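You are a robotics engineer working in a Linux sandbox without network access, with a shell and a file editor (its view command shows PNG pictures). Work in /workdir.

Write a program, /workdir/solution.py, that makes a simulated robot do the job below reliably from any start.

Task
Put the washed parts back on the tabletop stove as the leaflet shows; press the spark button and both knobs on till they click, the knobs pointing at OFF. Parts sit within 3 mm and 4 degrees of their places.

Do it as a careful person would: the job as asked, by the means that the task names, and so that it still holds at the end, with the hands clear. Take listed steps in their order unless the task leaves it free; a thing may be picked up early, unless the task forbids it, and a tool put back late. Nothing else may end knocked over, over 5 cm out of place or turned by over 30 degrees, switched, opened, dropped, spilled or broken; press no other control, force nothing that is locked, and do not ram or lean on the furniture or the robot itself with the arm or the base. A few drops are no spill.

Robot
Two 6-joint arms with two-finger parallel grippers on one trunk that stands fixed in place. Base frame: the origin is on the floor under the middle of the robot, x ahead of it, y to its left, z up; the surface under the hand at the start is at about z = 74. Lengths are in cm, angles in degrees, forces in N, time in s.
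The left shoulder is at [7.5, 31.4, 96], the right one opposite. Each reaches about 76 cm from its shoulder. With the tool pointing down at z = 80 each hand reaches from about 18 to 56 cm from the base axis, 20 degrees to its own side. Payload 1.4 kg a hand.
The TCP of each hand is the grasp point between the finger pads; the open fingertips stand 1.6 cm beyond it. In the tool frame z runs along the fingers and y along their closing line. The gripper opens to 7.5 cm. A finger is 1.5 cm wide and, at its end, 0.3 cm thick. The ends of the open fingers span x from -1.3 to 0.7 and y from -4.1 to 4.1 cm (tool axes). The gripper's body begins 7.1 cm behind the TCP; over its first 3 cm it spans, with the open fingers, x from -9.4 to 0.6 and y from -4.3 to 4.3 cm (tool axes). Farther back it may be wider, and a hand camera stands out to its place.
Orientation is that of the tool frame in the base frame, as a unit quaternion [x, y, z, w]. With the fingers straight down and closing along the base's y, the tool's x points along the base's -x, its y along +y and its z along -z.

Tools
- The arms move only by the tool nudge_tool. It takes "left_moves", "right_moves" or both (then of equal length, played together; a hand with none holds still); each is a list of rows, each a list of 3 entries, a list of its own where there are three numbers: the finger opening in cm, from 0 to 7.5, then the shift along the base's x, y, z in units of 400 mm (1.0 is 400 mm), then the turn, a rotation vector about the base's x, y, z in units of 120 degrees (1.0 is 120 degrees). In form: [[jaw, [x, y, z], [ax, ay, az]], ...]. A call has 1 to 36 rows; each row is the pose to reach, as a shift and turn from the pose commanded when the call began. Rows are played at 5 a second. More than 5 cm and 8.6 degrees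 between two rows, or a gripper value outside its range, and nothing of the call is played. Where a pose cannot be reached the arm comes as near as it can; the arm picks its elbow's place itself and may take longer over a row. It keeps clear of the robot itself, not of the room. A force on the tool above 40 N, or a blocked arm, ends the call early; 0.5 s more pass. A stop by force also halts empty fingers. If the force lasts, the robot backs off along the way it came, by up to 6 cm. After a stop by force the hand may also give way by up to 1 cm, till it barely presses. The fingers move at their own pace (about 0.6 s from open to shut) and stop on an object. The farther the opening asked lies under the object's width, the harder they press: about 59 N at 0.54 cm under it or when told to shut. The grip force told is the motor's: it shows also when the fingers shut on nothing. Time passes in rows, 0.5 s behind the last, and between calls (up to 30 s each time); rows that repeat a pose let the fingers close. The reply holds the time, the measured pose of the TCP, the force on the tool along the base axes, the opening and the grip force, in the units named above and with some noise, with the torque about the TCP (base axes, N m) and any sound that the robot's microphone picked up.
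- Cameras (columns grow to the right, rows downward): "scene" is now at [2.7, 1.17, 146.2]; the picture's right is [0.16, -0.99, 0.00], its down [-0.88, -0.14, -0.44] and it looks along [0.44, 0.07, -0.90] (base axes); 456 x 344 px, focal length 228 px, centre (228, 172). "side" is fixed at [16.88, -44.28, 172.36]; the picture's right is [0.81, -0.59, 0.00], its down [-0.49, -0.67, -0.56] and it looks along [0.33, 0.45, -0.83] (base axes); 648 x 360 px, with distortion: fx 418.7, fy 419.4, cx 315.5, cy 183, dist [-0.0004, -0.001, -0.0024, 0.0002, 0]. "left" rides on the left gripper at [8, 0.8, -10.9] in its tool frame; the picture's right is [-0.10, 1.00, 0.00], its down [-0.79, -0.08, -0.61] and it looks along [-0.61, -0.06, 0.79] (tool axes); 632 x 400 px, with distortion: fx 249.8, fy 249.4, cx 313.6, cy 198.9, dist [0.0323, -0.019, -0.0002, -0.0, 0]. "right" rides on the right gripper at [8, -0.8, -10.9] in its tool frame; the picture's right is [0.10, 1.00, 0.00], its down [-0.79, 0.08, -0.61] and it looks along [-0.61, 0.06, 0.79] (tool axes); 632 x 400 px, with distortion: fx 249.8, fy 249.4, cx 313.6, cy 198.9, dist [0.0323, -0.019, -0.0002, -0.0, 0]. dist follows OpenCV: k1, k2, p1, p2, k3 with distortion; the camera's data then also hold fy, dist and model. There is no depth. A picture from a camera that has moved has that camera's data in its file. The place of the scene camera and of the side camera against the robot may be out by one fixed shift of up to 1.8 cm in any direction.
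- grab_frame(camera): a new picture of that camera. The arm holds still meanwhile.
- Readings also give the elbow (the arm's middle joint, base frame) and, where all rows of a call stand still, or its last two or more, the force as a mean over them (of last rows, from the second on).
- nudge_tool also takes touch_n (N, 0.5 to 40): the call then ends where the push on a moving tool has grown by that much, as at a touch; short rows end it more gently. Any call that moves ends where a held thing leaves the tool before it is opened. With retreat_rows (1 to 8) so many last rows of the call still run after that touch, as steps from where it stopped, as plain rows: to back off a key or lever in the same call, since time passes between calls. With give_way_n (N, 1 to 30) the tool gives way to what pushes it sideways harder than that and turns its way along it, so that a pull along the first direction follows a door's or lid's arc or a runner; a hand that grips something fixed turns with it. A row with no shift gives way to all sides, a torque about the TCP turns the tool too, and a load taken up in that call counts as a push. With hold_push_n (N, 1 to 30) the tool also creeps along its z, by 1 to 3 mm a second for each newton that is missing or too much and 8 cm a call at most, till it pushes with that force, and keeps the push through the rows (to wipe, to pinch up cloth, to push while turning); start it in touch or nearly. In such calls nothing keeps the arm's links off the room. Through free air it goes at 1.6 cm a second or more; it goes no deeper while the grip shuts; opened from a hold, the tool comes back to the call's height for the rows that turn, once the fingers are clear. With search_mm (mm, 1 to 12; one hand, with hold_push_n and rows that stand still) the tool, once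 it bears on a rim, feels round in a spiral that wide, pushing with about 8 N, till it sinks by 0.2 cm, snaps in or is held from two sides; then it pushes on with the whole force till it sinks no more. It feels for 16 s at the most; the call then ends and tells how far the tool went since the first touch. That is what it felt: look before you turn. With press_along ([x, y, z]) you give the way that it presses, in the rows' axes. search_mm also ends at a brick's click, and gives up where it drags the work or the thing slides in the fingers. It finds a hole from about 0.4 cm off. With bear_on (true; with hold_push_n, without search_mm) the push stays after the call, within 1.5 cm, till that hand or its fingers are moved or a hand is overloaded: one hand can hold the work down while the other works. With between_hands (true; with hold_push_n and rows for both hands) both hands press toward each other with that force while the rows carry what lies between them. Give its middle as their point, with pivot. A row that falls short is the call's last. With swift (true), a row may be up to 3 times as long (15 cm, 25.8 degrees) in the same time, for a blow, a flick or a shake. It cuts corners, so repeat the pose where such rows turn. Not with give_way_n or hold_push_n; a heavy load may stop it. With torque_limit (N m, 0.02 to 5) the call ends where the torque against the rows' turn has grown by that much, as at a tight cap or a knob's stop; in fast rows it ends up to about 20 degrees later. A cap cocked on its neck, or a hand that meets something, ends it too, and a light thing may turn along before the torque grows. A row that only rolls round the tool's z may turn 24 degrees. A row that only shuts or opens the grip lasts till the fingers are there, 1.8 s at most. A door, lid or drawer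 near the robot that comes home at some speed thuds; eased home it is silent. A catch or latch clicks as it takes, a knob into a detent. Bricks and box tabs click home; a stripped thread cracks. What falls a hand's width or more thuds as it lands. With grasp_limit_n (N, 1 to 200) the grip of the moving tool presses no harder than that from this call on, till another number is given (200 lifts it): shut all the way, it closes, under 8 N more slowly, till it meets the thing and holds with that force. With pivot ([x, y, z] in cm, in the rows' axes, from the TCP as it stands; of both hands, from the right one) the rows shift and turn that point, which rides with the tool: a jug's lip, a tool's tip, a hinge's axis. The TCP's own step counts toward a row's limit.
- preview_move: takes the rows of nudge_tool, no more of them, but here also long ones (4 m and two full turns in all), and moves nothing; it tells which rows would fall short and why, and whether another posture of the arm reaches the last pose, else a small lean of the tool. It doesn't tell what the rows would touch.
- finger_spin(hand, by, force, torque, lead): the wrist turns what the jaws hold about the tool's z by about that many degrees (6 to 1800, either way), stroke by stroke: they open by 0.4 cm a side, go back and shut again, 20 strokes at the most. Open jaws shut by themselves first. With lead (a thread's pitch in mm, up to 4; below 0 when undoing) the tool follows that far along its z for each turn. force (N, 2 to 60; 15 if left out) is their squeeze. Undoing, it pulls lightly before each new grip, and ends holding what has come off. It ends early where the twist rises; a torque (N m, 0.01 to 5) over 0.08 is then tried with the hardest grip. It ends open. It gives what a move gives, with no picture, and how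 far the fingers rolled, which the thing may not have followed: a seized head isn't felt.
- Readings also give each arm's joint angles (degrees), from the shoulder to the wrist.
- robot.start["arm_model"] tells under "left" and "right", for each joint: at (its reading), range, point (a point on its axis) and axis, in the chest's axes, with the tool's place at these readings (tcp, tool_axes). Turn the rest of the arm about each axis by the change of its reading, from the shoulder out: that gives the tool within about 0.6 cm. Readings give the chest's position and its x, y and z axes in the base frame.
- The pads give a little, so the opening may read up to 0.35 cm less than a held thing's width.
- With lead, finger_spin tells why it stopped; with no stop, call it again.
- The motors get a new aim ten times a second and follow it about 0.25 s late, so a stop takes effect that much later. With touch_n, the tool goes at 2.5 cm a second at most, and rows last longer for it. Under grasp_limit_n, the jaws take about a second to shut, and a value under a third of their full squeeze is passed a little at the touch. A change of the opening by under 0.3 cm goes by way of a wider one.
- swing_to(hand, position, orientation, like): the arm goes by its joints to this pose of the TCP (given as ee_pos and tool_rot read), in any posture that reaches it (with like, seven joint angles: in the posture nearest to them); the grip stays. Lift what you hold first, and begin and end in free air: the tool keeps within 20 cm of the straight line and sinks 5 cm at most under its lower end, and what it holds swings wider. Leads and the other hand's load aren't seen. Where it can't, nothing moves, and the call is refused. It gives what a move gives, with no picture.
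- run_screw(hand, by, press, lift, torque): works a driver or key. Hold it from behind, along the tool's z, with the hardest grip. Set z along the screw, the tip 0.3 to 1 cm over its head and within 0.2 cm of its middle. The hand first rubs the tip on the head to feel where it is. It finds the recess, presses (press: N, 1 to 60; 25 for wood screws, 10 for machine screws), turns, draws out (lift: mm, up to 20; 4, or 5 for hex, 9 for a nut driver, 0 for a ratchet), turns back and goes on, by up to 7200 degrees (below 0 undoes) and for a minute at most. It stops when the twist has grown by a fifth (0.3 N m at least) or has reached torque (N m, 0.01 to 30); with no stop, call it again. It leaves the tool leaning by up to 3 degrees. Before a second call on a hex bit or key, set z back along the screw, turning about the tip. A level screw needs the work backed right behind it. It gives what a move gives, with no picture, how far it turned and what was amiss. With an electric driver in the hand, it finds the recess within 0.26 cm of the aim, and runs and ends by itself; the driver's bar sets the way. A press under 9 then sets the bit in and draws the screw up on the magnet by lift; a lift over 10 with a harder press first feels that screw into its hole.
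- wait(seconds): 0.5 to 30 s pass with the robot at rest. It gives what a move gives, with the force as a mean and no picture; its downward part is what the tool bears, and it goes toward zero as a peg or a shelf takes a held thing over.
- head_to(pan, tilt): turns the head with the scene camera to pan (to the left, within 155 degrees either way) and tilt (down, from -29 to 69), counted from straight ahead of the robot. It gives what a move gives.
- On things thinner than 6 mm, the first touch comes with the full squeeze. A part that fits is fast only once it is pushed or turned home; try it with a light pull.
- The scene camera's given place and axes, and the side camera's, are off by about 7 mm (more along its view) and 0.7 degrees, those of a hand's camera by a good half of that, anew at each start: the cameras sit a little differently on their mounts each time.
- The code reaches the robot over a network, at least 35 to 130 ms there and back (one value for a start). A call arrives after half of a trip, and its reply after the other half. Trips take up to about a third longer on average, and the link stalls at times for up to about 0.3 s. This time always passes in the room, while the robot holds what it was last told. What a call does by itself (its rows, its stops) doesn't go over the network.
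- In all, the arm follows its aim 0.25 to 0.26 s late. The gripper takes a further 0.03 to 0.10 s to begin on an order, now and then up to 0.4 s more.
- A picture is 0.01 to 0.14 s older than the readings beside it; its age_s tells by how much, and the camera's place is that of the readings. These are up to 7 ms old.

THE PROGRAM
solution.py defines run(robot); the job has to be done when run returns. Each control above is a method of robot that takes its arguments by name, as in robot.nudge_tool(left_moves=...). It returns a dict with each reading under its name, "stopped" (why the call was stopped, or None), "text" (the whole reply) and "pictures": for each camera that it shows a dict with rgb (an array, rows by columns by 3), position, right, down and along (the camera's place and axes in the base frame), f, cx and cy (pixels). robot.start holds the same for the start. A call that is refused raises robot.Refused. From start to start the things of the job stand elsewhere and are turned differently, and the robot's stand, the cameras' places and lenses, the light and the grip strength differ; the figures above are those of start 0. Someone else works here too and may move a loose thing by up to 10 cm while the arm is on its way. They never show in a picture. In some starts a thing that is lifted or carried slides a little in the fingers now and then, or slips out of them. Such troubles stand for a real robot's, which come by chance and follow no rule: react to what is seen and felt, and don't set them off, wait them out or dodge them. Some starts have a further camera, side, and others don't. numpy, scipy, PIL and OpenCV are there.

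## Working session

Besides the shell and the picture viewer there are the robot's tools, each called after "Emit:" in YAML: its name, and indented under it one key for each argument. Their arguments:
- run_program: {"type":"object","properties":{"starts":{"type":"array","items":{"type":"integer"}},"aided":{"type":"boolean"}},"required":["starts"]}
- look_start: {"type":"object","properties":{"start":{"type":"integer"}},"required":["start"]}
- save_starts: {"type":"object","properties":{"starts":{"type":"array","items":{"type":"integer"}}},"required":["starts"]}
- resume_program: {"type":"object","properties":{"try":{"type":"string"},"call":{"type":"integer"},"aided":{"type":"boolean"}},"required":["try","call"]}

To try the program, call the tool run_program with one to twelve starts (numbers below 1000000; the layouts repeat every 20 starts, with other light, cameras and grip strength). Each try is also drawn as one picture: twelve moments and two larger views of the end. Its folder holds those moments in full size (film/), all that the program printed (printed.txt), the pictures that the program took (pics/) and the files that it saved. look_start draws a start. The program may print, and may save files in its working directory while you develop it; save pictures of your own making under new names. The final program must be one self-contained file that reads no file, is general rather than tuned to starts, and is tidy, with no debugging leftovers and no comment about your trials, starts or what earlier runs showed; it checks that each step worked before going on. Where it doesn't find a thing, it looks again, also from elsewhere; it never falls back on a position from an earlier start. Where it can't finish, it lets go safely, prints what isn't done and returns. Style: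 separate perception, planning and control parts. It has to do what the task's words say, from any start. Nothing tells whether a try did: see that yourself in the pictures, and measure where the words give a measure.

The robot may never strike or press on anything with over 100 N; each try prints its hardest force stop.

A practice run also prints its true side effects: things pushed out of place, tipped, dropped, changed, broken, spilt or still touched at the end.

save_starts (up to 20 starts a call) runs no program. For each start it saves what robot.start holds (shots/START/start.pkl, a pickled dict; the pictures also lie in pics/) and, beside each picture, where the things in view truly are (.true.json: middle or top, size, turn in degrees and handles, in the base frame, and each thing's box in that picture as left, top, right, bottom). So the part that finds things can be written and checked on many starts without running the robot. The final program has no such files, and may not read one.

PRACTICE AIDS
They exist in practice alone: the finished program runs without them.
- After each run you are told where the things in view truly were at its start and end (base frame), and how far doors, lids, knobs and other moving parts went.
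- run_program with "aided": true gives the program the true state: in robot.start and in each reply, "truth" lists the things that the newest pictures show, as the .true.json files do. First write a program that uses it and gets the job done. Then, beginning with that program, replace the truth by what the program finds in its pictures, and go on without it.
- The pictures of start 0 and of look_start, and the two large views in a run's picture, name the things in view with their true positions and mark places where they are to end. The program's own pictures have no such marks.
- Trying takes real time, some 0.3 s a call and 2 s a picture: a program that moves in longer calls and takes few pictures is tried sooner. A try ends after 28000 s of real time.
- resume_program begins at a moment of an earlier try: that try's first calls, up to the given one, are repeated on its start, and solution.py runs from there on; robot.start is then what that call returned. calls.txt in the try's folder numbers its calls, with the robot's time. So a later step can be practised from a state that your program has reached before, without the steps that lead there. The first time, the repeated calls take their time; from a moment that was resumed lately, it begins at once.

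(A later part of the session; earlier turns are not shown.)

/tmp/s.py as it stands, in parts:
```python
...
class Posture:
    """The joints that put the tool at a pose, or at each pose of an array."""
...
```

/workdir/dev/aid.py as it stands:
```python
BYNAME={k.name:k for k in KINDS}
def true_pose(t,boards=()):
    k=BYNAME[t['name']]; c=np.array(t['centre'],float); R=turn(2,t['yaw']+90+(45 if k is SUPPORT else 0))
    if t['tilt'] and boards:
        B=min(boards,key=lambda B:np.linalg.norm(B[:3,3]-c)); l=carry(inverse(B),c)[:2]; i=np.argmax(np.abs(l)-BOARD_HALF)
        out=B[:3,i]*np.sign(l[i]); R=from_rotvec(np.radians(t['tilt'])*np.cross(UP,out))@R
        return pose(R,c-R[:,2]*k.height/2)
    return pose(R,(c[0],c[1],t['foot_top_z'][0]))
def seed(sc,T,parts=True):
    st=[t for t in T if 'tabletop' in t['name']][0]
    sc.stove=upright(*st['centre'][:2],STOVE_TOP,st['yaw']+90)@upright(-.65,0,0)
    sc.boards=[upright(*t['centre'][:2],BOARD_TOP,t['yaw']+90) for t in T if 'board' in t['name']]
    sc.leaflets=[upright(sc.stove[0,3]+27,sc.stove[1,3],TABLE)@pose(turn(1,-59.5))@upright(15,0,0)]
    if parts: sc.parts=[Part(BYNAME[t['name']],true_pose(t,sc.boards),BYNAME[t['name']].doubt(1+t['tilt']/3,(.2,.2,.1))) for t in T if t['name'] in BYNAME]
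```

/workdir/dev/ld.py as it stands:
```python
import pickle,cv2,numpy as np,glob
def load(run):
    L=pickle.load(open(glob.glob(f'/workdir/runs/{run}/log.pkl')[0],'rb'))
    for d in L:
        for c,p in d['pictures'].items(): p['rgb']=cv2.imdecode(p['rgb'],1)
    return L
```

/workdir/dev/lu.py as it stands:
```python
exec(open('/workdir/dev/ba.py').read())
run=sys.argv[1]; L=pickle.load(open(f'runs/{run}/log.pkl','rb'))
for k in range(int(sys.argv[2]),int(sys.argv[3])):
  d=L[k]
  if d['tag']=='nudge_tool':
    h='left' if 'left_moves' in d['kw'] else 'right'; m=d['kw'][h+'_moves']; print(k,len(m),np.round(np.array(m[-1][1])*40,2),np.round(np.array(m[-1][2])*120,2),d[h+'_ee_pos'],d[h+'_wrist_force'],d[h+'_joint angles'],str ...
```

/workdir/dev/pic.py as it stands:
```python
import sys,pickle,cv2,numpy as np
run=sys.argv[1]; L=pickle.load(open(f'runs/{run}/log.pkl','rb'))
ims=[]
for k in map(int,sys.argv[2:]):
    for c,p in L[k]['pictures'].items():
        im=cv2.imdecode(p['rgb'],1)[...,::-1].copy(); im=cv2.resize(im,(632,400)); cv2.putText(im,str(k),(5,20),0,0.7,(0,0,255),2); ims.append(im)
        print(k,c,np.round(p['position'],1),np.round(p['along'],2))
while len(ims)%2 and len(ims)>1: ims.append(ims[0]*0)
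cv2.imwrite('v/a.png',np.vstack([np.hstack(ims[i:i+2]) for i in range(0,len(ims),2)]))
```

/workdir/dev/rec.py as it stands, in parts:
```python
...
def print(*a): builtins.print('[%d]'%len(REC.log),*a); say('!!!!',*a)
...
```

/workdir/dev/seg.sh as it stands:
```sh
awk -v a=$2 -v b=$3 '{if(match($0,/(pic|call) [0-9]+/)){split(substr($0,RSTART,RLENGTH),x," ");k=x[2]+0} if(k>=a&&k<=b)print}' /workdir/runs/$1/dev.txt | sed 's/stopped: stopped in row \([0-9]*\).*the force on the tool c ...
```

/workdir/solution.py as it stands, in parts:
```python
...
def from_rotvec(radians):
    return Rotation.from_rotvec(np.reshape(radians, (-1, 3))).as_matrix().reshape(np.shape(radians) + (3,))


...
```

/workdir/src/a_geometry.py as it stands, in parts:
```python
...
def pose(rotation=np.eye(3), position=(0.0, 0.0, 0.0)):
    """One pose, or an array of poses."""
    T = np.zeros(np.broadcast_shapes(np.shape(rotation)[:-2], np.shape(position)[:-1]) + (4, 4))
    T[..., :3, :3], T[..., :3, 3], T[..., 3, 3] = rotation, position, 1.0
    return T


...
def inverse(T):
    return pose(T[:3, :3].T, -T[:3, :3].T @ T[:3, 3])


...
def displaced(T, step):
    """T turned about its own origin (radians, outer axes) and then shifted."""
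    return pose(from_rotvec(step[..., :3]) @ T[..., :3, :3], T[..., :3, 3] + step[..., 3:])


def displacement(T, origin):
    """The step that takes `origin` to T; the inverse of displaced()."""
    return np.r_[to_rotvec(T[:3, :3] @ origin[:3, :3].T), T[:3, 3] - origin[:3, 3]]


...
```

```bash
cd /workdir && python - <<'E'
exec(open('/workdir/dev/ba.py').read())
im=cv2.imread('runs/021_start50/film/08_409s.png'); im2=cv2.imread('runs/021_start50/film/07_326s.png')
f=lambda im: cv2.resize(im[100:230,260:440],None,fx=4,fy=4,interpolation=cv2.INTER_CUBIC)
cv2.imwrite('v/a.png',np.hstack([f(im2),f(im)]))
L=pickle.load(open('runs/021_start50/log.pkl','rb'))
d=L[196]; T0=pose(Rotation.from_quat(d['right_tool_rot']).as_matrix(),d['right_ee_pos'])
for r in L[198]['kw']['right_moves']:
    T=displaced(T0,np.r_[np.radians(np.array(r[2])*120),np.array(r[1])*40]); print(T[:3,3].round(1),Posture('right',T).joints.round(1))
print(L[196]['t'],L[197]['t'],L[198]['t'])
E
```

```text
[ 70.5 -12.1  78.4] [16.4 83.  21.9 30.9 86.1  2.4]
[ 70.6 -12.1  79.7] [16.4 83.3 18.4 34.2 86.1  2.4]
[ 70.6 -12.1  79.7] [16.4 83.3 18.4 34.2 86.1  2.4]
[ 68.6 -10.9  79.7] [17.7 71.1 43.  21.6 86.7  1.9]
[66.7 -9.9 80.2] [18.9 65.3 53.6 16.7 87.2  1.4]
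[65.6 -9.2 82.1] [19.8 61.  57.7 16.9 87.6  1.1]
[63.9 -8.3 82.8] [21.  56.6 64.3 14.5 88.   0.7]
[62.4 -7.4 84. ] [22.3 52.7 69.1 13.6 88.4  0.4]
[60.5 -6.3 84.2] [23.8 49.3 75.  11.  88.8  0.1]
[58.6 -5.2 84.6] [25.5 45.9 80.1  9.1 89.1 -0.2]
[56.8 -4.2 85.7] [27.1 42.5 83.7  9.  89.4 -0.4]
[55.1 -3.2 86.8] [28.8 39.2 86.8  9.1 89.6 -0.5]
[53.3 -2.2 87.9] [30.5 36.1 89.4  9.5 89.8 -0.6]Traceback (most recent call last):
  File "<stdin>", line 9, in <module>
KeyError: 't'
```

View /workdir/v/a.png

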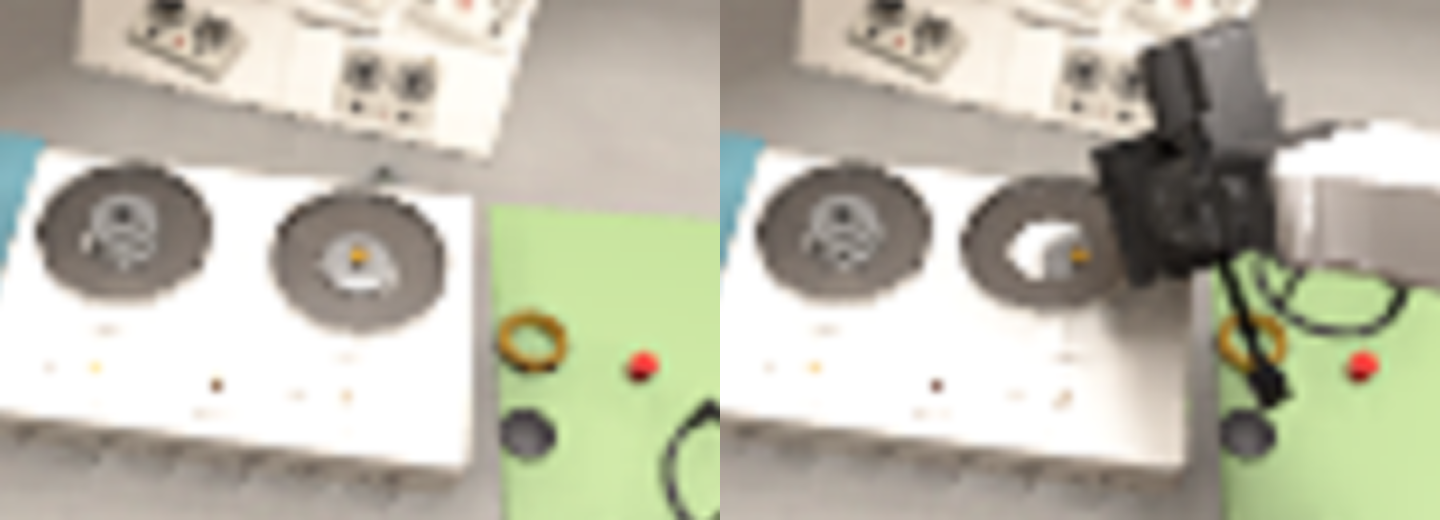

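```bash
cd /workdir && for r in 70 90 110; do echo "--- $r"; cat runs/021_start$r/printed.txt | head -20; done; cat dev/sf.py; python dev/sf.py 021_start50 184 189
```

```text
--- 70
[201] the small burner head is not where it was; trying again
[460] All parts are in their places.
--- 90
[188] the small burner head cannot be taken as planned; trying again
[189] the small burner head is out of reach; trying again
[359] the pan support is not where it was; trying again
[466] All parts are in their places.
--- 110
[197] the small burner head is not where it was; trying again
[202] the small burner head is not where it was; trying again
[205] the small burner head is out of reach; trying again
[210] the small burner head is not where it was; trying again
[213] the small burner head is out of reach; trying again
[218] the small burner head is not where it was; trying again
[276] the small burner head has slipped from the fingers; trying again
[431] the pan support has slipped from the fingers; trying again
[445] the pan support has slipped from the fingers; trying again
[586] All parts are in their places.
"""show fits: run k k k ..."""
exec(open('/workdir/dev/ba.py').read()); exec(open('/workdir/dev/aid.py').read())
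def view_of(d):
    n=d['note']; v=View(d['pictures'][n['hand']]); v.camera=n['camera']; v.screens=[(gripper_shape(n['hand'],n['width']),inverse(n['mount']))]; return v
if __name__=='__main__':
    ims=[];lab=[];LL={}; S=int(os.environ.get('S',400))
    for a in sys.argv[1:]:
        if '_' in a: L=load(a); continue
        d=L[int(a)]; v=view_of(d); n=d['note']
        if not n['fits'] or os.environ.get('FULL'):
            ims.append(draw(v,[(STOVE,n['stove'])]+[(BYNAME[a].shape,T) for a,T,_ in n['things']],1)); lab.append(a); continue
        f=n['fits'][-1]; K=BYNAME[f[0]]; T=f[4]; dist=carry(inverse(v.camera),T[:3,3])[2]; r=max(K.radius*1.5,3)*250/dist
        ims.append(cv2.resize(draw(v,[(K.shape,T)],S/2/r,crop=(carry(T,[0,0,K.height/2]),r),gamma=.85),(S,S))); lab.append('%s %.2f'%(a,f[5]))
    mont(ims,min(len(ims),1300//ims[0].shape[1]),'v/a.png',lab)
```

View /workdir/v/a.png

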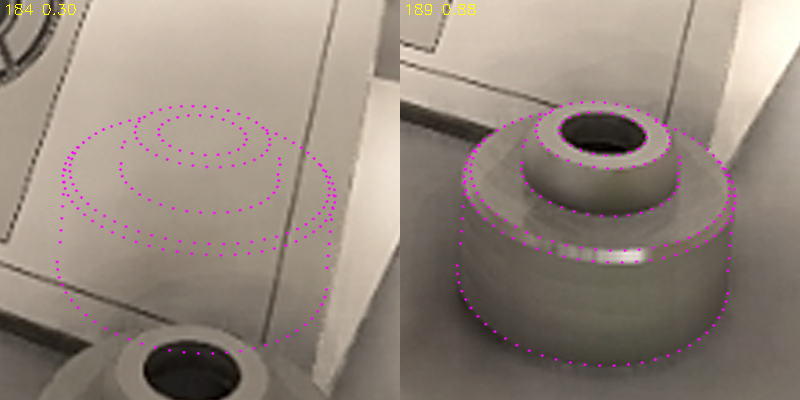

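```bash
cd /workdir && python dev/lu.py 021_start50 181 190; python dev/lu.py 021_start70 196 206; sh dev/seg.sh 021_start70 195 206 | cut -c1-200; python dev/lu.py 021_start110 192 225; sh dev/seg.sh 021_start110 192 225 | cut -c1-190; python dev/pic.py 021_start50 184 189
```

```text
181 5 [ 4.88  9.31 -1.3 ] [ -8.45  10.23 -13.14] [63.03, -17.9, 83.78] [-3.3, -1.9, 0.5] [10.0, 57.0, 0.0, 56.2, 34.7, 78.2, -19.1] None
183 5 [ 7.9   5.93 -2.8 ] [  3.92 -11.64 -20.04] [70.72, -12.02, 80.46] [2.9, 0.9, -0.5] [16.4, 80.7, 0.0, 22.4, 31.8, 94.0, 2.4] None
185 2 [-0.4  -0.07  1.31] [-0.28  1.16  0.02] [70.63, -12.11, 82.57] [1.0, -0.6, 0.5] [16.3, 78.0, 0.0, 23.3, 33.2, 93.9, 2.3] None
186 17 [-24.22  -3.88  12.52] [ 40.5   53.61 -90.9 ] [46.41, -15.92, 94.84] [3.2, -0.1, 0.3] [7.8, 33.7, 0.0, 71.7, 75.4, 75.5, 95.3] None
188 17 [ 24.67   4.05 -13.82] [-42.79 -56.66  89.48] [70.93, -11.95, 81.08] [-5.0, -0.5, 1.1] [16.5, 73.9, 0.0, 36.6, 21.2, 94.6, 2.4] None
197 5 [ 4.86  8.56 -1.46] [ -8.31  11.2  -13.25] [63.08, -18.93, 84.07] [-2.8, -0.4, -0.2] [9.0, 56.4, 0.0, 56.5, 35.0, 78.0, -19.1] None
199 5 [ 7.55  5.56 -2.9 ] [  2.18 -12.54 -30.03] [70.34, -13.38, 80.55] [3.1, 1.1, -0.9] [17.0, 77.5, 0.0, 28.7, 29.8, 102.8, 9.8] None
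201 3 [-0.15 -0.01  2.86] [-0.48  0.24 -0.09] [70.38, -13.4, 83.71] [0.2, 0.5, 0.0] [17.0, 75.7, 0.0, 25.5, 34.1, 102.9, 9.8] None
202 15 [-17.8   -2.68   4.08] [ 34.54  36.14 -85.81] [52.67, -16.14, 87.87] [-0.8, -0.5, -0.5] [11.7, 55.2, 0.0, 46.5, 80.9, 90.8, 99.8] None
204 20 [18.26  2.13 -5.96] [-22.65 -57.57 120.22] [70.9, -13.82, 81.98] [1.6, 1.0, -0.4] [9.5, 74.8, 0.0, 33.4, 25.3, 66.3, -21.1] None
205 2 [-0.03 -0.05 -1.01] [-0.04 -0.02  0.  ] [70.92, -13.96, 81.03] [-4.4, -1.6, -0.3] [9.4, 75.4, 0.0, 34.5, 23.7, 66.3, -21.2] None
pic 196 r 0.89/1382 | n support 0.97,0.97/1323 [-0.1  0.0 -2.2 |-0.07 -0.45  0.01] at 62.13 -24.45 74.61 l0.1 y-137.0 TRUE [60.7, -24.3] y-2.0 t0 z74.6 
pic 198 r 0.81/1210
     admit small burner head m1.33 at 72.5 -13.4 74.1 l0 TRUE [71.0, -13.2] y7.0 t0 z74.0
== right small burner head right cost 9.7 lean 48 twist 0 from [ 72.5 -13.4  74.1] direct
pic 200 r 0.25/32 | rner head 0.39,0.37/457 [ 0.0  0.0  0.0 | 0.00  0.00  0.00] at 72.55 -13.45 74.07 l0.1 y-0.0 TRUE [71.0, -13.2] y7.0 t0 z74.0 NOT THERE
   LOSE small burner head [ 72.5 -13.4  74.1] 11
!!!! the small burner head is not where it was; trying again
pic 203 r 0.85/360
     admit small burner head m1.42 at 72.6 -13.4 74.0 l0 TRUE [71.0, -13.2] y7.0 t0 z74.0
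== right small burner head right cost 11.3 lean 52 twist 40 from [ 72.6 -13.4  74. ] [44.1  3.3 80.6]
pic 206 r 0.88/383 | rner head 0.73,0.73/351 [ 0.4  0.2 -0.0 |-0.02  0.17 -0.01] at 72.58 -13.24 73.98 l0.2 y-0.0 TRUE [71.0, -13.2] y7.0 t0 z74.0 
193 5 [ 5.37  9.99 -0.82] [ -8.12  10.67 -13.06] [63.35, -17.25, 84.78] [-2.7, -0.5, 0.5] [10.9, 57.8, 0.0, 52.2, 37.5, 79.9, -16.9] None
195 5 [ 7.38  5.57 -3.24] [  3.61 -11.95 -20.09] [70.29, -11.86, 80.37] [2.3, 0.8, -0.3] [16.9, 80.8, 0.0, 21.9, 33.2, 95.7, 3.8] None
197 1 [-0.39 -0.13  0.72] [-0.46  1.33 -0.05] [70.28, -11.93, 81.8] [1.2, 0.0, -2.5] [17.0, 81.2, 0.0, 18.0, 36.7, 96.2, 3.7] None
198 16 [-16.72  -3.99   6.  ] [ 42.07  51.5  -91.15] [53.64, -15.93, 88.02] [2.4, 0.1, -0.6] [6.8, 54.5, 0.0, 51.3, 74.7, 75.9, 95.9] None
200 16 [17.18  4.17 -6.96] [-42.62 -53.03  90.4 ] [70.6, -11.78, 80.76] [2.5, 0.1, -0.3] [16.9, 81.1, 0.0, 21.0, 33.0, 95.8, 4.3] None
202 1 [-0.2  -0.04  0.73] [-0.04  0.62 -0.37] [70.78, -11.76, 81.95] [-2.1, -0.3, -0.5] [16.9, 81.5, 0.0, 17.8, 35.2, 95.9, 4.3] None
203 16 [-17.16  -4.12   5.99] [ 42.61  52.63 -90.07] [53.48, -15.91, 87.64] [2.8, -0.3, -0.4] [6.8, 54.0, 0.0, 53.0, 73.4, 75.6, 95.9] None
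205 2 [ 0.13 -0.14  1.65] [-0.18 -0.06  0.03] [53.64, -16.0, 89.36] [-2.0, -0.2, -0.5] [6.7, 54.3, 0.0, 48.6, 77.5, 75.6, 95.9] None
206 15 [ 6.63  4.58 -1.7 ] [-36.32 -38.03  85.09] [60.18, -11.57, 87.81] [-2.0, 0.0, -0.6] [21.0, 53.8, 0.0, 52.5, 42.8, 102.3, 17.3] None
208 6 [10.32 -0.1  -6.81] [  1.09 -12.8   10.28] [70.21, -11.58, 80.32] [-0.9, -1.1, 0.4] [17.3, 79.4, 0.0, 25.0, 31.3, 96.1, 4.0] None
210 2 [-0.45 -0.04  1.8 ] [-0.34  1.25 -0.16] [70.04, -11.51, 82.64] [-1.5, -0.2, 1.2] [17.4, 77.6, 0.0, 23.6, 34.4, 96.2, 4.1] None
211 16 [-24.57  -4.33  12.2 ] [ 42.31  51.78 -90.96] [45.52, -15.96, 94.89] [2.1, 0.8, 0.8] [8.1, 30.4, 0.0, 76.6, 72.9, 75.7, 97.0] None
213 1 [ 0.16 -0.13  0.56] [-0.19 -0.17  0.19] [45.64, -16.05, 95.49] [-1.3, 0.2, -0.8] [8.0, 30.4, 0.0, 75.2, 74.2, 75.7, 97.0] None
214 15 [14.62  4.61 -7.69] [-36.49 -37.87  84.8 ] [60.12, -11.47, 88.04] [1.4, 1.1, 1.1] [21.2, 53.0, 0.0, 53.7, 41.9, 102.2, 17.0] None
216 6 [10.35 -0.2  -6.96] [  1.02 -12.46  10.12] [70.45, -11.63, 80.58] [-0.9, -0.7, -0.2] [17.2, 81.8, 0.0, 19.7, 34.0, 96.1, 3.9] None
218 1 [-0.36 -0.05  0.36] [-0.38  1.25 -0.2 ] [70.3, -11.69, 81.18] [2.1, 1.6, -0.7] [17.2, 80.4, 0.0, 21.2, 34.1, 96.1, 4.0] None
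219 11 [-16.84 -12.42  13.55] [-2.14 31.44 -9.64] [53.44, -23.98, 94.84] [2.7, 0.1, 0.5] [7.4, 49.9, 0.0, 39.5, 77.4, 92.3, 6.3] None
221 14 [-0.1   0.24 -6.97] [ 20.78  23.27 -88.57] [53.41, -23.84, 87.99] [0.8, 0.5, 0.4] [-2.8, 53.3, 0.0, 53.8, 75.5, 75.2, 86.1] None
223 8 [-7.83 15.78 -0.17] [-0.46 -0.07 -0.05] [45.46, -7.96, 87.45] [-1.1, -0.3, -1.0] [18.7, 36.9, 0.0, 83.6, 56.7, 75.6, 108.1] None
pic 192 r 0.92/1355 | n support 0.97,0.97/1370 [ 0.0 -0.1 -2.0 |-0.12 -0.24 -0.02] at 61.34 -23.59 74.58 l0.1 y-137.1 TRUE [60.6, -24.1] y-2.0 t0 z74.6 
pic 194 r 0.82/1313
     admit small burner head m1.33 at 71.7 -11.0 74.1 l0 TRUE [71.1, -11.5] y5.0 t0 z74.0
== right small burner head right cost 10.6 lean 47 twist 10 from [ 71.7 -11.   74.1] direct
pic 196 r 0.13/64 | rner head 0.29,0.30/383 [ 0.0  0.0  0.0 | 0.00  0.00  0.00] at 71.69 -11.02 74.08 l0.1 y0.0 TRUE [71.1, -11.5] y5.0 t0 z74.0 NOT THERE
   LOSE small burner head [ 71.7 -11.   74.1] 11
!!!! the small burner head is not where it was; trying again
pic 199 r 0.76/419
     admit small burner head m1.44 at 71.8 -10.9 74.0 l0 TRUE [71.1, -11.5] y5.0 t0 z74.0
== right small burner head right cost 11.9 lean 48 twist 10 from [ 71.8 -10.9  74. ] direct
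pic 201 r 0.17/56 | rner head 0.29,0.32/397 [ 0.0  0.0  0.0 | 0.00  0.00  0.00] at 71.84 -10.93 73.98 l0.1 y-0.0 TRUE [71.1, -11.5] y5.0 t0 z74.0 NOT THERE
   LOSE small burner head [ 71.8 -10.9  74. ] 11
!!!! the small burner head is not where it was; trying again
pic 204 r 0.75/426
     admit small burner head m1.42 at 71.9 -10.9 73.9 l0 TRUE [71.1, -11.5] y5.0 t0 z74.0
== right small burner head left cost inf lean 20 twist 0 from [ 71.9 -10.9  73.9] direct
!!!! the small burner head is out of reach; trying again
   LOSE small burner head [ 71.9 -10.9  73.9] 4
pic 207 r 0.87/938
     admit small burner head m1.28 at 71.8 -10.9 74.0 l0 TRUE [71.1, -11.5] y5.0 t0 z74.0
== right small burner head right cost 13.1 lean 48 twist 10 from [ 71.8 -10.9  74. ] direct
pic 209 r 0.23/64 | rner head 0.29,0.33/370 [ 0.0  0.0  0.0 | 0.00  0.00  0.00] at 71.82 -10.93 74.00 l0.2 y-0.0 TRUE [71.1, -11.5] y5.0 t0 z74.0 NOT THERE
   LOSE small burner head [ 71.8 -10.9  74. ] 11
!!!! the small burner head is not where it was; trying again
pic 212 r 0.67/737 DIS
     admit small burner head m1.33 at 71.9 -10.9 74.0 l0 TRUE [71.1, -11.5] y5.0 t0 z74.0
== right small burner head left cost inf lean 20 twist 0 from [ 71.9 -10.9  74. ] direct
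!!!! the small burner head is out of reach; trying again
   LOSE small burner head [ 71.9 -10.9  74. ] 4
pic 215 r 0.88/941
     admit small burner head m1.24 at 71.8 -10.9 74.0 l0 TRUE [71.1, -11.5] y5.0 t0 z74.0
== right small burner head right cost 15.0 lean 48 twist 10 from [ 71.8 -10.9  74. ] direct
pic 217 r 0.36/64 | rner head 0.30,0.32/382 [ 0.0  0.0  0.0 | 0.00  0.00  0.00] at 71.82 -10.94 73.98 l0.2 y-0.0 TRUE [71.1, -11.5] y5.0 t0 z74.0 NOT THERE
   LOSE small burner head [ 71.8 -10.9  74. ] 11
!!!! the small burner head is not where it was; trying again
pic 220 r 0.82/1450
     admit pan support m1.56 at 61.3 -23.6 74.7 l0 TRUE [60.6, -24.1] y-2.0 t0 z74.6
pic 222 r 0.00/0
     admit small burner cap m1.55 at 43.9 -16.1 74.6 l0 TRUE [43.3, -16.4] y-46.0 t0 z74.6
     admit stove knob m1.54 at 34.3 -22.6 74.5 l0 TRUE [33.7, -22.9] y-74.0 t0 z74.6
pic 224 r 0.89/1860
     admit small burner head m1.37 at 71.8 -10.9 74.0 l0 TRUE [71.1, -11.5] y5.0 t0 z74.0
== right small burner head left cost inf lean 20 twist 0 from [ 71.8 -10.9  74. ] direct
== RAKE right [  0.7 -15.    0. ] cost 16.3 tilt 50 lean 46 pick 52 slack 3.66
184 right [ 57.6 -15.6  82.2] [ 0.96  0.26 -0.14]
189 right [ 58.  -15.4  82.2] [ 0.96  0.26 -0.07]
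```

View /workdir/v/a.png

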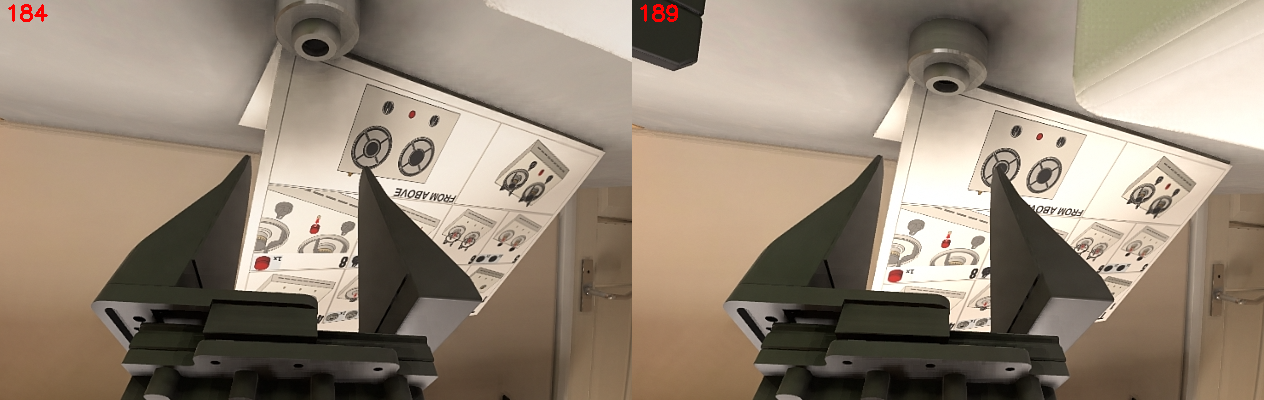

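```bash
cd /workdir && python - <<'E'
exec(open('/workdir/dev/ba.py').read())
for run,ks in (('021_start50',(182,184,187,189,191)),('021_start70',(200,206)),('021_start110',(196,201,209,217))):
    L=pickle.load(open(f'runs/{run}/log.pkl','rb'))
    for k in ks:
        d=L[k]; p=d['pictures']['right']; a=L[k-1]
        T=pose(Rotation.from_quat(a['right_tool_rot']).as_matrix(),a['right_ee_pos'])
        V=pose(np.c_[p['right'],p['down'],p['along']],p['position'])
        L0=L[0]; p0=L[2]['pictures'].get('right') or L[1]['pictures']['right']
        M=inverse(pose(Rotation.from_quat(L0['right_tool_rot']).as_matrix(),L0['right_ee_pos']))@pose(np.c_[p0['right'],p0['down'],p0['along']],p0['position'])
        dd=displacement(V@inverse(M),T)
        print(run,k,'age',p.get('age_s'),'moved since reply',np.degrees(dd[:3]).round(1),dd[3:].round(2),[x for x in d if x not in('pictures','truth','note')][:8])
E
```

```text
021_start50 182 age 0.032 moved since reply [ 0.1 -0.   0.1] [-0.06 -0.11 -0.05] ['stopped', 'text', 'taken', 'tag', 'kw', 'wall']
021_start50 184 age 0.041 moved since reply [-0.1  0.9  0.2] [-0.4  -0.09 -0.49] ['stopped', 'text', 'taken', 'tag', 'kw', 'wall']
021_start50 187 age 0.034 moved since reply [ 0.1 -0.1 -0.1] [0.09 0.02 0.05] ['stopped', 'text', 'taken', 'tag', 'kw', 'wall']
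021_start50 189 age 0.017 moved since reply [ 0.1  0.  -0.1] [-0.08 -0.06 -0.1 ] ['stopped', 'text', 'taken', 'tag', 'kw', 'wall']
021_start50 191 age 0.027 moved since reply [0.  0.3 0. ] [-0.21 -0.07 -0.36] ['stopped', 'text', 'taken', 'tag', 'kw', 'wall']
021_start70 200 age 0.084 moved since reply [-0.  -0.1 -0.1] [-0.05 -0.    0.07] ['stopped', 'text', 'taken', 'tag', 'kw', 'wall']
021_start70 206 age 0.073 moved since reply [ 0.  -0.  -0.1] [-0.14 -0.04 -0.04] ['stopped', 'text', 'taken', 'tag', 'kw', 'wall']
021_start110 196 age 0.033 moved since reply [-0.1  0.5 -0.1] [-0.26 -0.06 -0.28] ['stopped', 'text', 'taken', 'tag', 'kw', 'wall']
021_start110 201 age 0.031 moved since reply [ 0.   0.3 -0.2] [-0.16 -0.02 -0.22] ['stopped', 'text', 'taken', 'tag', 'kw', 'wall']
021_start110 209 age 0.03 moved since reply [-0.1  0.4  0. ] [-0.26 -0.03 -0.34] ['stopped', 'text', 'taken', 'tag', 'kw', 'wall']
021_start110 217 age 0.02 moved since reply [-0.2  0.7 -0. ] [-0.3  -0.06 -0.45] ['stopped', 'text', 'taken', 'tag', 'kw', 'wall']
```

```bash
cd /workdir && grep -n "^ *18[0-6]\b" runs/021_start50/calls.txt | cut -c1-160; python - <<'E'
import pickle,numpy as np
L=pickle.load(open('/workdir/runs/021_start50/log.pkl','rb'))
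rows=L[183]['kw']['right_moves']
for r in rows: print(np.round(np.array(r[1])*40,2),np.round(np.array(r[2])*120,1))
open('/workdir/solution.py','w').write('''
import numpy as np, pickle, cv2
from scipy.spatial.transform import Rotation as R
ROWS=%r
OUT=[]
def run(robot):
    def grab(tag):
        p=robot.grab_frame(camera='right')['pictures']['right']; cv2.imwrite('e_%%s.png'%%tag,p['rgb'][...,::-1]); print(tag,np.round(p['position'],2),np.round(p['along'],3),p['age_s'])
    def go(rows):
        r=robot.nudge_tool(right_moves=rows); print(r['t'],r['right_ee_pos'],r['right_joint angles'],r['right_wrist_force'],r['stopped'])
    def wait(s):
        r=robot.wait(seconds=s); print(r['t'],r['right_ee_pos'],r['right_joint angles'],r['right_wrist_force'])
    P=np.array([[0,0,0]]+[r[1] for r in ROWS]); Q=np.array([[0,0,0]]+[r[2] for r in ROWS]); jaw=ROWS[0][0]
    def fine(n):
        s=np.linspace(0,len(ROWS),n*len(ROWS)+1); f=lambda A:np.array([np.interp(s,np.arange(len(A)),A[:,i]) for i in range(3)]).T
        return f(P),f(Q)
    def back():
        p,q=fine(3); rot=(R.from_rotvec(np.radians(q*120))*R.from_rotvec(np.radians(q[-1]*120)).inv()).as_rotvec()
        go([[jaw,(a-p[-1]).tolist(),(np.degrees(b)/120).tolist()] for a,b in zip(p[-2::-1],rot[-2::-1])])
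    go(ROWS); grab('a0'); wait(0.5); grab('a1'); wait(2); grab('a2')
    back()
    p,q=fine(4); go([[jaw,a.tolist(),b.tolist()] for a,b in zip(p[1:],q[1:])]); grab('b0'); wait(2); grab('b1')
    go([[jaw,[0,0,-0.5/40*i],[0,0,0]] for i in (1,2,3)]); grab('c0')
    go([[jaw,[-0.3/40*i,0,0],[0,0,0]] for i in (1,2,3)]); grab('c1')
'''%(rows,))
E
```

```text
180:180 371.1 s grab_frame
181:181 373.6 s nudge_tool
182:182 373.8 s grab_frame
183:183 378.6 s nudge_tool
184:184 378.7 s grab_frame
185:185 380.9 s nudge_tool
186:186 385.3 s nudge_tool
[ 1.69  1.17 -0.44] [ 1.1 -2.7 -3.9]
[ 3.25  2.36 -1.04] [ 2.  -4.8 -8. ]
[ 4.8   3.55 -1.63] [  2.8  -7.  -12. ]
[ 6.35  4.74 -2.22] [  3.4  -9.3 -16. ]
[ 7.9   5.93 -2.8 ] [  3.9 -11.6 -20. ]
```

Emit:
resume_program:
  try: "021_start50"
  call: 182

```text
start 50: the program ran to its end; ended at 392 s after 15 calls; force stops 0; side effects: none; picture: runs/022_start50/film.png
truly, at the start (base frame, cm): tabletop stove middle [50.7, 8.0, 78.3], turned -90.0 degrees; drip pan middle [61.9, 48.2, 75.3], turned -89.0 degrees; pan support middle [42.6, 48.0, 77.3], turned -89.0 degrees; large burner head middle [66.0, 33.5, 75.7], turned -89.0 degrees; large flame ring middle [52.2, -17.0, 75.2], turned -122.0 degrees; large burner cap middle [48.0, 33.3, 75.3], turned -89.0 degrees; drip pan middle [73.1, -30.2, 75.1], turned -151.0 degrees; pan support middle [41.4, -33.9, 77.3], turned -87.0 degrees; small burner head middle [68.5, -3.5, 75.1], turned -5.0 degrees; small flame ring middle [57.0, 33.4, 75.2], turned -89.0 degrees; small burner cap middle [43.3, -16.4, 75.3], turned -46.0 degrees; stove knob middle [39.0, 33.3, 76.0], turned -89.0 degrees; stove knob middle [33.7, -22.9, 76.0], turned -74.0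 degrees; spark button middle [50.8, -25.8, 75.6], turned -87.0 degrees; teal draining board middle [52.4, 42.4, 74.3], turned -89.0 degrees; green draining board middle [50.9, -27.6, 74.3], turned -87.0 degrees
truly, at the end (base frame, cm): tabletop stove middle [50.7, 8.0, 78.3], turned -90.0 degrees; drip pan middle [54.1, 17.5, 81.3], turned -86.0 degrees; pan support middle [42.6, 48.0, 77.3], turned -89.0 degrees; large burner head middle [54.1, 17.5, 82.5], turned -90.0 degrees; large flame ring middle [52.2, -17.0, 75.2], turned -122.0 degrees; large burner cap middle [48.0, 33.3, 75.3], turned -89.0 degrees; drip pan middle [53.9, -1.6, 81.3], turned -157.0 degrees; pan support middle [60.8, -24.0, 77.3], turned -1.0 degrees; small burner head middle [71.2, -11.8, 75.1], turned 9.0 degrees; small flame ring middle [57.0, 33.4, 75.2], turned -89.0 degrees; small burner cap middle [43.3, -16.4, 75.3], turned -46.0 degrees; stove knob middle [39.0, 33.3, 76.0], turned -89.0 degrees; stove knob middle [33.7, -22.9, 76.0], turned -74.0 degrees; spark button middle [50.8, -25.8, 75.6], turned -87.0 degrees; green draining board middle [50.9, -27.6, 74.3], turned -87.0 degrees; stove leaflet middle [86.1, 6.0, 87.3], turned -99.0 degrees
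374.0 [70.62, -12.04, 80.56] [16.4, 81.4, 0.0, 20.5, 33.4, 94.0, 2.2] [0.6, 0.1, 0.2] None
a0 [ 57.57 -15.61  82.25] [ 0.954  0.262 -0.146] 0.047
375.3 [70.77, -11.98, 80.83] [16.4, 81.3, 0.0, 20.5, 33.0, 94.0, 2.2] [2.3, 1.3, -0.5]
a1 [ 57.9  -15.52  82.66] [ 0.957  0.263 -0.125] 0.021
378.1 [70.67, -12.0, 80.66] [16.4, 81.2, 0.0, 20.9, 33.0, 94.0, 2.2] [2.6, 0.3, -1.0]
a2 [ 57.85 -15.54  82.56] [ 0.956  0.262 -0.129] 0.02
381.9 [63.13, -17.91, 83.82] [10.0, 57.3, 0.0, 55.5, 35.1, 78.5, -18.7] [2.9, 0.8, -0.9] None
386.5 [70.44, -12.1, 80.05] [16.4, 80.8, 0.0, 22.6, 32.4, 94.1, 2.3] [2.4, 0.9, -1.9] None
b0 [ 57.85 -15.54  82.49] [ 0.957  0.261 -0.126] 0.032
389.2 [70.7, -12.02, 80.53] [16.4, 80.4, 0.0, 23.0, 31.6, 94.1, 2.2] [2.7, 1.1, -1.2]
b1 [ 57.84 -15.54  82.39] [ 0.957  0.261 -0.125] 0.022
390.8 [71.05, -11.93, 79.53] [16.4, 80.7, 0.0, 25.1, 28.0, 94.1, 2.3] [-4.1, -1.0, 0.8] None
c0 [ 58.2  -15.48  81.17] [ 0.96   0.261 -0.107] 0.017
392.2 [69.88, -12.09, 78.92] [16.5, 74.6, 0.0, 38.6, 21.4, 94.2, 2.3] [-0.5, -1.5, -1.4] None
c1 [ 57.05 -15.61  80.73] [ 0.958  0.262 -0.118] 0.044
```

```bash
cd /workdir && ls runs/022_start50; python - <<'E'
import cv2,numpy as np
ims=[]
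for t in ('a0','a2','b0','b1','c0','c1'):
    im=cv2.imread(f'/workdir/runs/022_start50/e_{t}.png'); cv2.putText(im,t,(5,20),0,0.7,(0,0,255),2); ims.append(im[:260])
cv2.imwrite('/workdir/v/a.png',np.vstack([np.hstack(ims[i:i+2]) for i in range(0,6,2)]))
E
```

```text
calls.txt
e_a0.png
e_a1.png
e_a2.png
e_b0.png
e_b1.png
e_c0.png
e_c1.png
film
film.png
pics
printed.txt
solution.py
```

View /workdir/v/a.png

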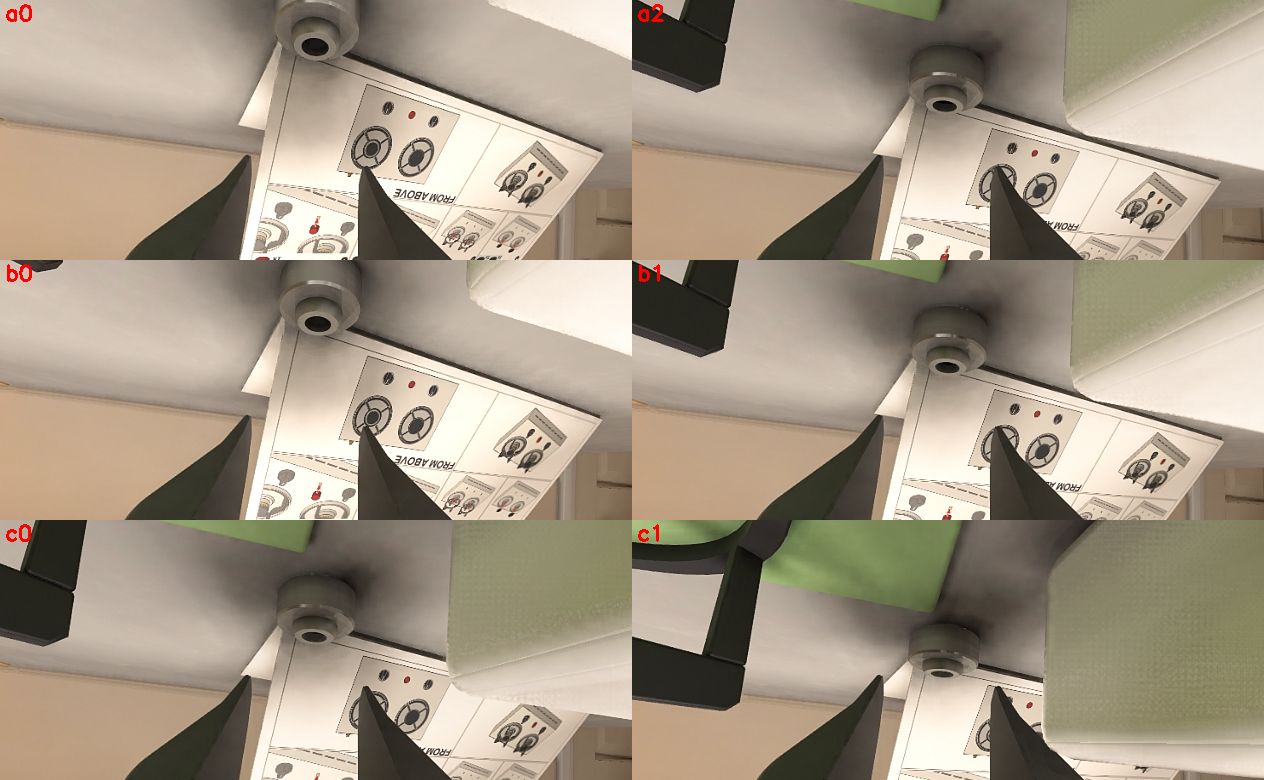

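```bash
cd /workdir && python - <<'E'
s=open('/workdir/solution.py').read()
s=s[:s.index("    go(ROWS); grab('a0')")]+'''
    def series(tag,n):
        for i in range(n): grab('%s%d'%(tag,i))
        wait(1); grab(tag+'z')
    go(ROWS); series('a',9)
    go([[jaw,[-1.0/40,-0.27/40,0],[0,0,0]]]); series('b',7)
    go([[jaw,[-2.0/40,-0.54/40,0],[0,0,0]]]); series('c',5)
    go([[jaw,[2.0/40,0.54/40,0],[0,0,0]]]); series('d',5)
    go([[jaw,[0.6/40,0.16/40,0],[0,0,0]]]); series('e',5)
'''
open('/workdir/solution.py','w').write(s)
E
```

```text
(no output)
```

Emit:
resume_program:
  try: "021_start50"
  call: 182

```text
start 50: the program ran to its end; ended at 391 s after 46 calls; force stops 0; side effects: none; picture: runs/023_start50/film.png
truly, at the start (base frame, cm): tabletop stove middle [50.7, 8.0, 78.3], turned -90.0 degrees; drip pan middle [61.9, 48.2, 75.3], turned -89.0 degrees; pan support middle [42.6, 48.0, 77.3], turned -89.0 degrees; large burner head middle [66.0, 33.5, 75.7], turned -89.0 degrees; large flame ring middle [52.2, -17.0, 75.2], turned -122.0 degrees; large burner cap middle [48.0, 33.3, 75.3], turned -89.0 degrees; drip pan middle [73.1, -30.2, 75.1], turned -151.0 degrees; pan support middle [41.4, -33.9, 77.3], turned -87.0 degrees; small burner head middle [68.5, -3.5, 75.1], turned -5.0 degrees; small flame ring middle [57.0, 33.4, 75.2], turned -89.0 degrees; small burner cap middle [43.3, -16.4, 75.3], turned -46.0 degrees; stove knob middle [39.0, 33.3, 76.0], turned -89.0 degrees; stove knob middle [33.7, -22.9, 76.0], turned -74.0 degrees; spark button middle [50.8, -25.8, 75.6], turned -87.0 degrees; teal draining board middle [52.4, 42.4, 74.3], turned -89.0 degrees; green draining board middle [50.9, -27.6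, 74.3], turned -87.0 degrees
truly, at the end (base frame, cm): tabletop stove middle [50.7, 8.0, 78.3], turned -90.0 degrees; drip pan middle [54.1, 17.5, 81.3], turned -86.0 degrees; pan support middle [42.6, 48.0, 77.3], turned -89.0 degrees; large burner head middle [54.1, 17.5, 82.5], turned -90.0 degrees; large flame ring middle [52.2, -17.0, 75.2], turned -122.0 degrees; large burner cap middle [48.0, 33.3, 75.3], turned -89.0 degrees; drip pan middle [53.9, -1.6, 81.3], turned -157.0 degrees; pan support middle [60.8, -24.0, 77.3], turned -1.0 degrees; small burner head middle [71.2, -11.8, 75.1], turned 9.0 degrees; small flame ring middle [57.0, 33.4, 75.2], turned -89.0 degrees; small burner cap middle [43.3, -16.4, 75.3], turned -46.0 degrees; stove knob middle [39.0, 33.3, 76.0], turned -89.0 degrees; stove knob middle [33.7, -22.9, 76.0], turned -74.0 degrees; spark button middle [50.8, -25.8, 75.6], turned -87.0 degrees; stove leaflet middle [86.1, 6.0, 87.3], turned -99.0 degrees; green draining board middle [50.9, -27.6, 74.3], turned -87.0 degrees
 [ 57.97 -15.56  82.64] [ 0.957  0.264 -0.122] 0.027
a6 [ 57.97 -15.56  82.63] [ 0.957  0.264 -0.122] 0.043
a7 [ 57.98 -15.56  82.64] [ 0.957  0.264 -0.122] 0.025
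a8 [ 57.97 -15.56  82.63] [ 0.957  0.264 -0.122] 0.031
377.0 [70.73, -11.99, 80.66] [16.4, 81.0, 0.0, 21.4, 32.5, 93.9, 2.1] [2.4, 0.8, -1.3]
az [ 57.92 -15.56  82.53] [ 0.956  0.264 -0.126] 0.026
377.9 [70.18, -12.16, 81.65] [16.4, 71.5, 0.0, 39.4, 22.1, 93.9, 2.1] [0.4, -0.1, -0.3] None
b0 [ 57.45 -15.69  83.22] [ 0.961  0.265 -0.082] 0.024
b1 [ 57.45 -15.69  83.17] [ 0.961  0.266 -0.082] 0.04
b2 [ 57.21 -15.77  82.89] [ 0.959  0.265 -0.098] 0.023
b3 [ 57.16 -15.79  82.9 ] [ 0.959  0.265 -0.101] 0.039
b4 [ 57.15 -15.79  82.89] [ 0.959  0.265 -0.102] 0.031
b5 [ 57.15 -15.79  82.9 ] [ 0.959  0.265 -0.101] 0.037
b6 [ 57.14 -15.8   82.89] [ 0.959  0.265 -0.102] 0.02
380.6 [70.14, -12.2, 81.38] [16.3, 71.9, 0.0, 39.0, 22.4, 93.9, 2.1] [-2.4, -0.7, 0.0]
bz [ 57.26 -15.77  82.86] [ 0.959  0.264 -0.098] 0.048
381.6 [67.68, -12.9, 80.63] [16.3, 64.1, 0.0, 55.7, 14.9, 93.9, 2.1] [-0.2, 0.0, -1.8] None
c0 [ 54.9  -16.45  82.48] [ 0.957  0.264 -0.118] 0.023
c1 [ 54.92 -16.44  82.5 ] [ 0.958  0.264 -0.117] 0.039
c2 [ 54.93 -16.44  82.51] [ 0.958  0.264 -0.117] 0.021
c3 [ 54.93 -16.44  82.51] [ 0.958  0.264 -0.117] 0.027
c4 [ 54.93 -16.44  82.51] [ 0.958  0.264 -0.117] 0.02
383.9 [67.8, -12.91, 80.82] [16.3, 64.1, 0.0, 55.3, 15.0, 93.9, 2.1] [-0.5, 0.0, -0.8]
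cz [ 54.94 -16.44  82.55] [ 0.958  0.264 -0.116] 0.038
384.9 [70.09, -12.21, 81.48] [16.4, 72.0, 0.0, 38.5, 23.1, 93.9, 2.1] [-1.3, -1.1, 2.1] None
d0 [ 57.17 -15.8   82.99] [ 0.959  0.264 -0.104] 0.046
d1 [ 57.14 -15.81  82.95] [ 0.959  0.264 -0.106] 0.015
d2 [ 57.14 -15.81  82.95] [ 0.959  0.264 -0.106] 0.041
d3 [ 57.14 -15.81  82.95] [ 0.959  0.264 -0.106] 0.047
d4 [ 57.13 -15.8   82.94] [ 0.959  0.264 -0.106] 0.04
387.3 [70.01, -12.24, 81.3] [16.4, 72.0, 0.0, 38.8, 23.1, 93.9, 2.1] [1.4, 0.0, 0.4]
dz [ 57.12 -15.81  82.92] [ 0.958  0.264 -0.106] 0.045
388.3 [70.62, -12.03, 81.2] [16.4, 76.1, 0.0, 30.7, 27.2, 94.0, 2.1] [-2.6, -1.4, 0.3] None
e0 [ 57.77 -15.58  82.88] [ 0.958  0.265 -0.106] 0.03
e1 [ 57.73 -15.56  82.84] [ 0.958  0.265 -0.108] 0.036
e2 [ 57.73 -15.56  82.84] [ 0.958  0.265 -0.108] 0.028
e3 [ 57.73 -15.56  82.84] [ 0.958  0.265 -0.108] 0.021
e4 [ 57.73 -15.56  82.84] [ 0.958  0.265 -0.108] 0.047
390.7 [70.61, -12.01, 81.18] [16.4, 76.1, 0.0, 30.7, 27.2, 93.9, 2.1] [0.9, 0.3, 1.0]
ez [ 57.72 -15.56  82.82] [ 0.958  0.265 -0.109] 0.028
```

```bash
cd /workdir && head -8 runs/023_start50/printed.txt; head -14 runs/023_start50/calls.txt | tail -3; python - <<'E'
import cv2,numpy as np
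rows=[]
for t,n in (('a',9),('b',7),('c',5),('d',5),('e',5)):
    ims=[]
    for i in list(range(n))+['z']:
        im=cv2.imread(f'/workdir/runs/023_start50/e_{t}{i}.png')[:170,250:380].copy(); cv2.putText(im,f'{t}{i}',(2,165),0,0.6,(0,0,255),2); ims.append(im)
    while len(ims)<10: ims.append(ims[0]*0)
    rows.append(np.hstack(ims))
cv2.imwrite('/workdir/v/a.png',np.vstack(rows))
E
```

```text
374.0 [70.75, -12.02, 80.81] [16.4, 80.8, 0.0, 21.4, 32.6, 94.0, 2.1] [-2.6, -0.8, 0.6] None
a0 [ 57.71 -15.62  82.27] [ 0.955  0.264 -0.138] 0.037
a1 [ 57.6  -15.67  82.24] [ 0.954  0.264 -0.145] 0.02
a2 [ 57.71 -15.62  82.52] [ 0.955  0.264 -0.136] 0.036
a3 [ 57.94 -15.58  82.65] [ 0.956  0.264 -0.123] 0.018
a4 [ 57.95 -15.58  82.64] [ 0.957  0.264 -0.123] 0.034
a5 [ 57.97 -15.56  82.64] [ 0.957  0.264 -0.122] 0.027
a6 [ 57.97 -15.56  82.63] [ 0.957  0.264 -0.122] 0.043
12 21.5 s nudge_tool
13 21.6 s grab_frame
14 27.6 s nudge_tool
```

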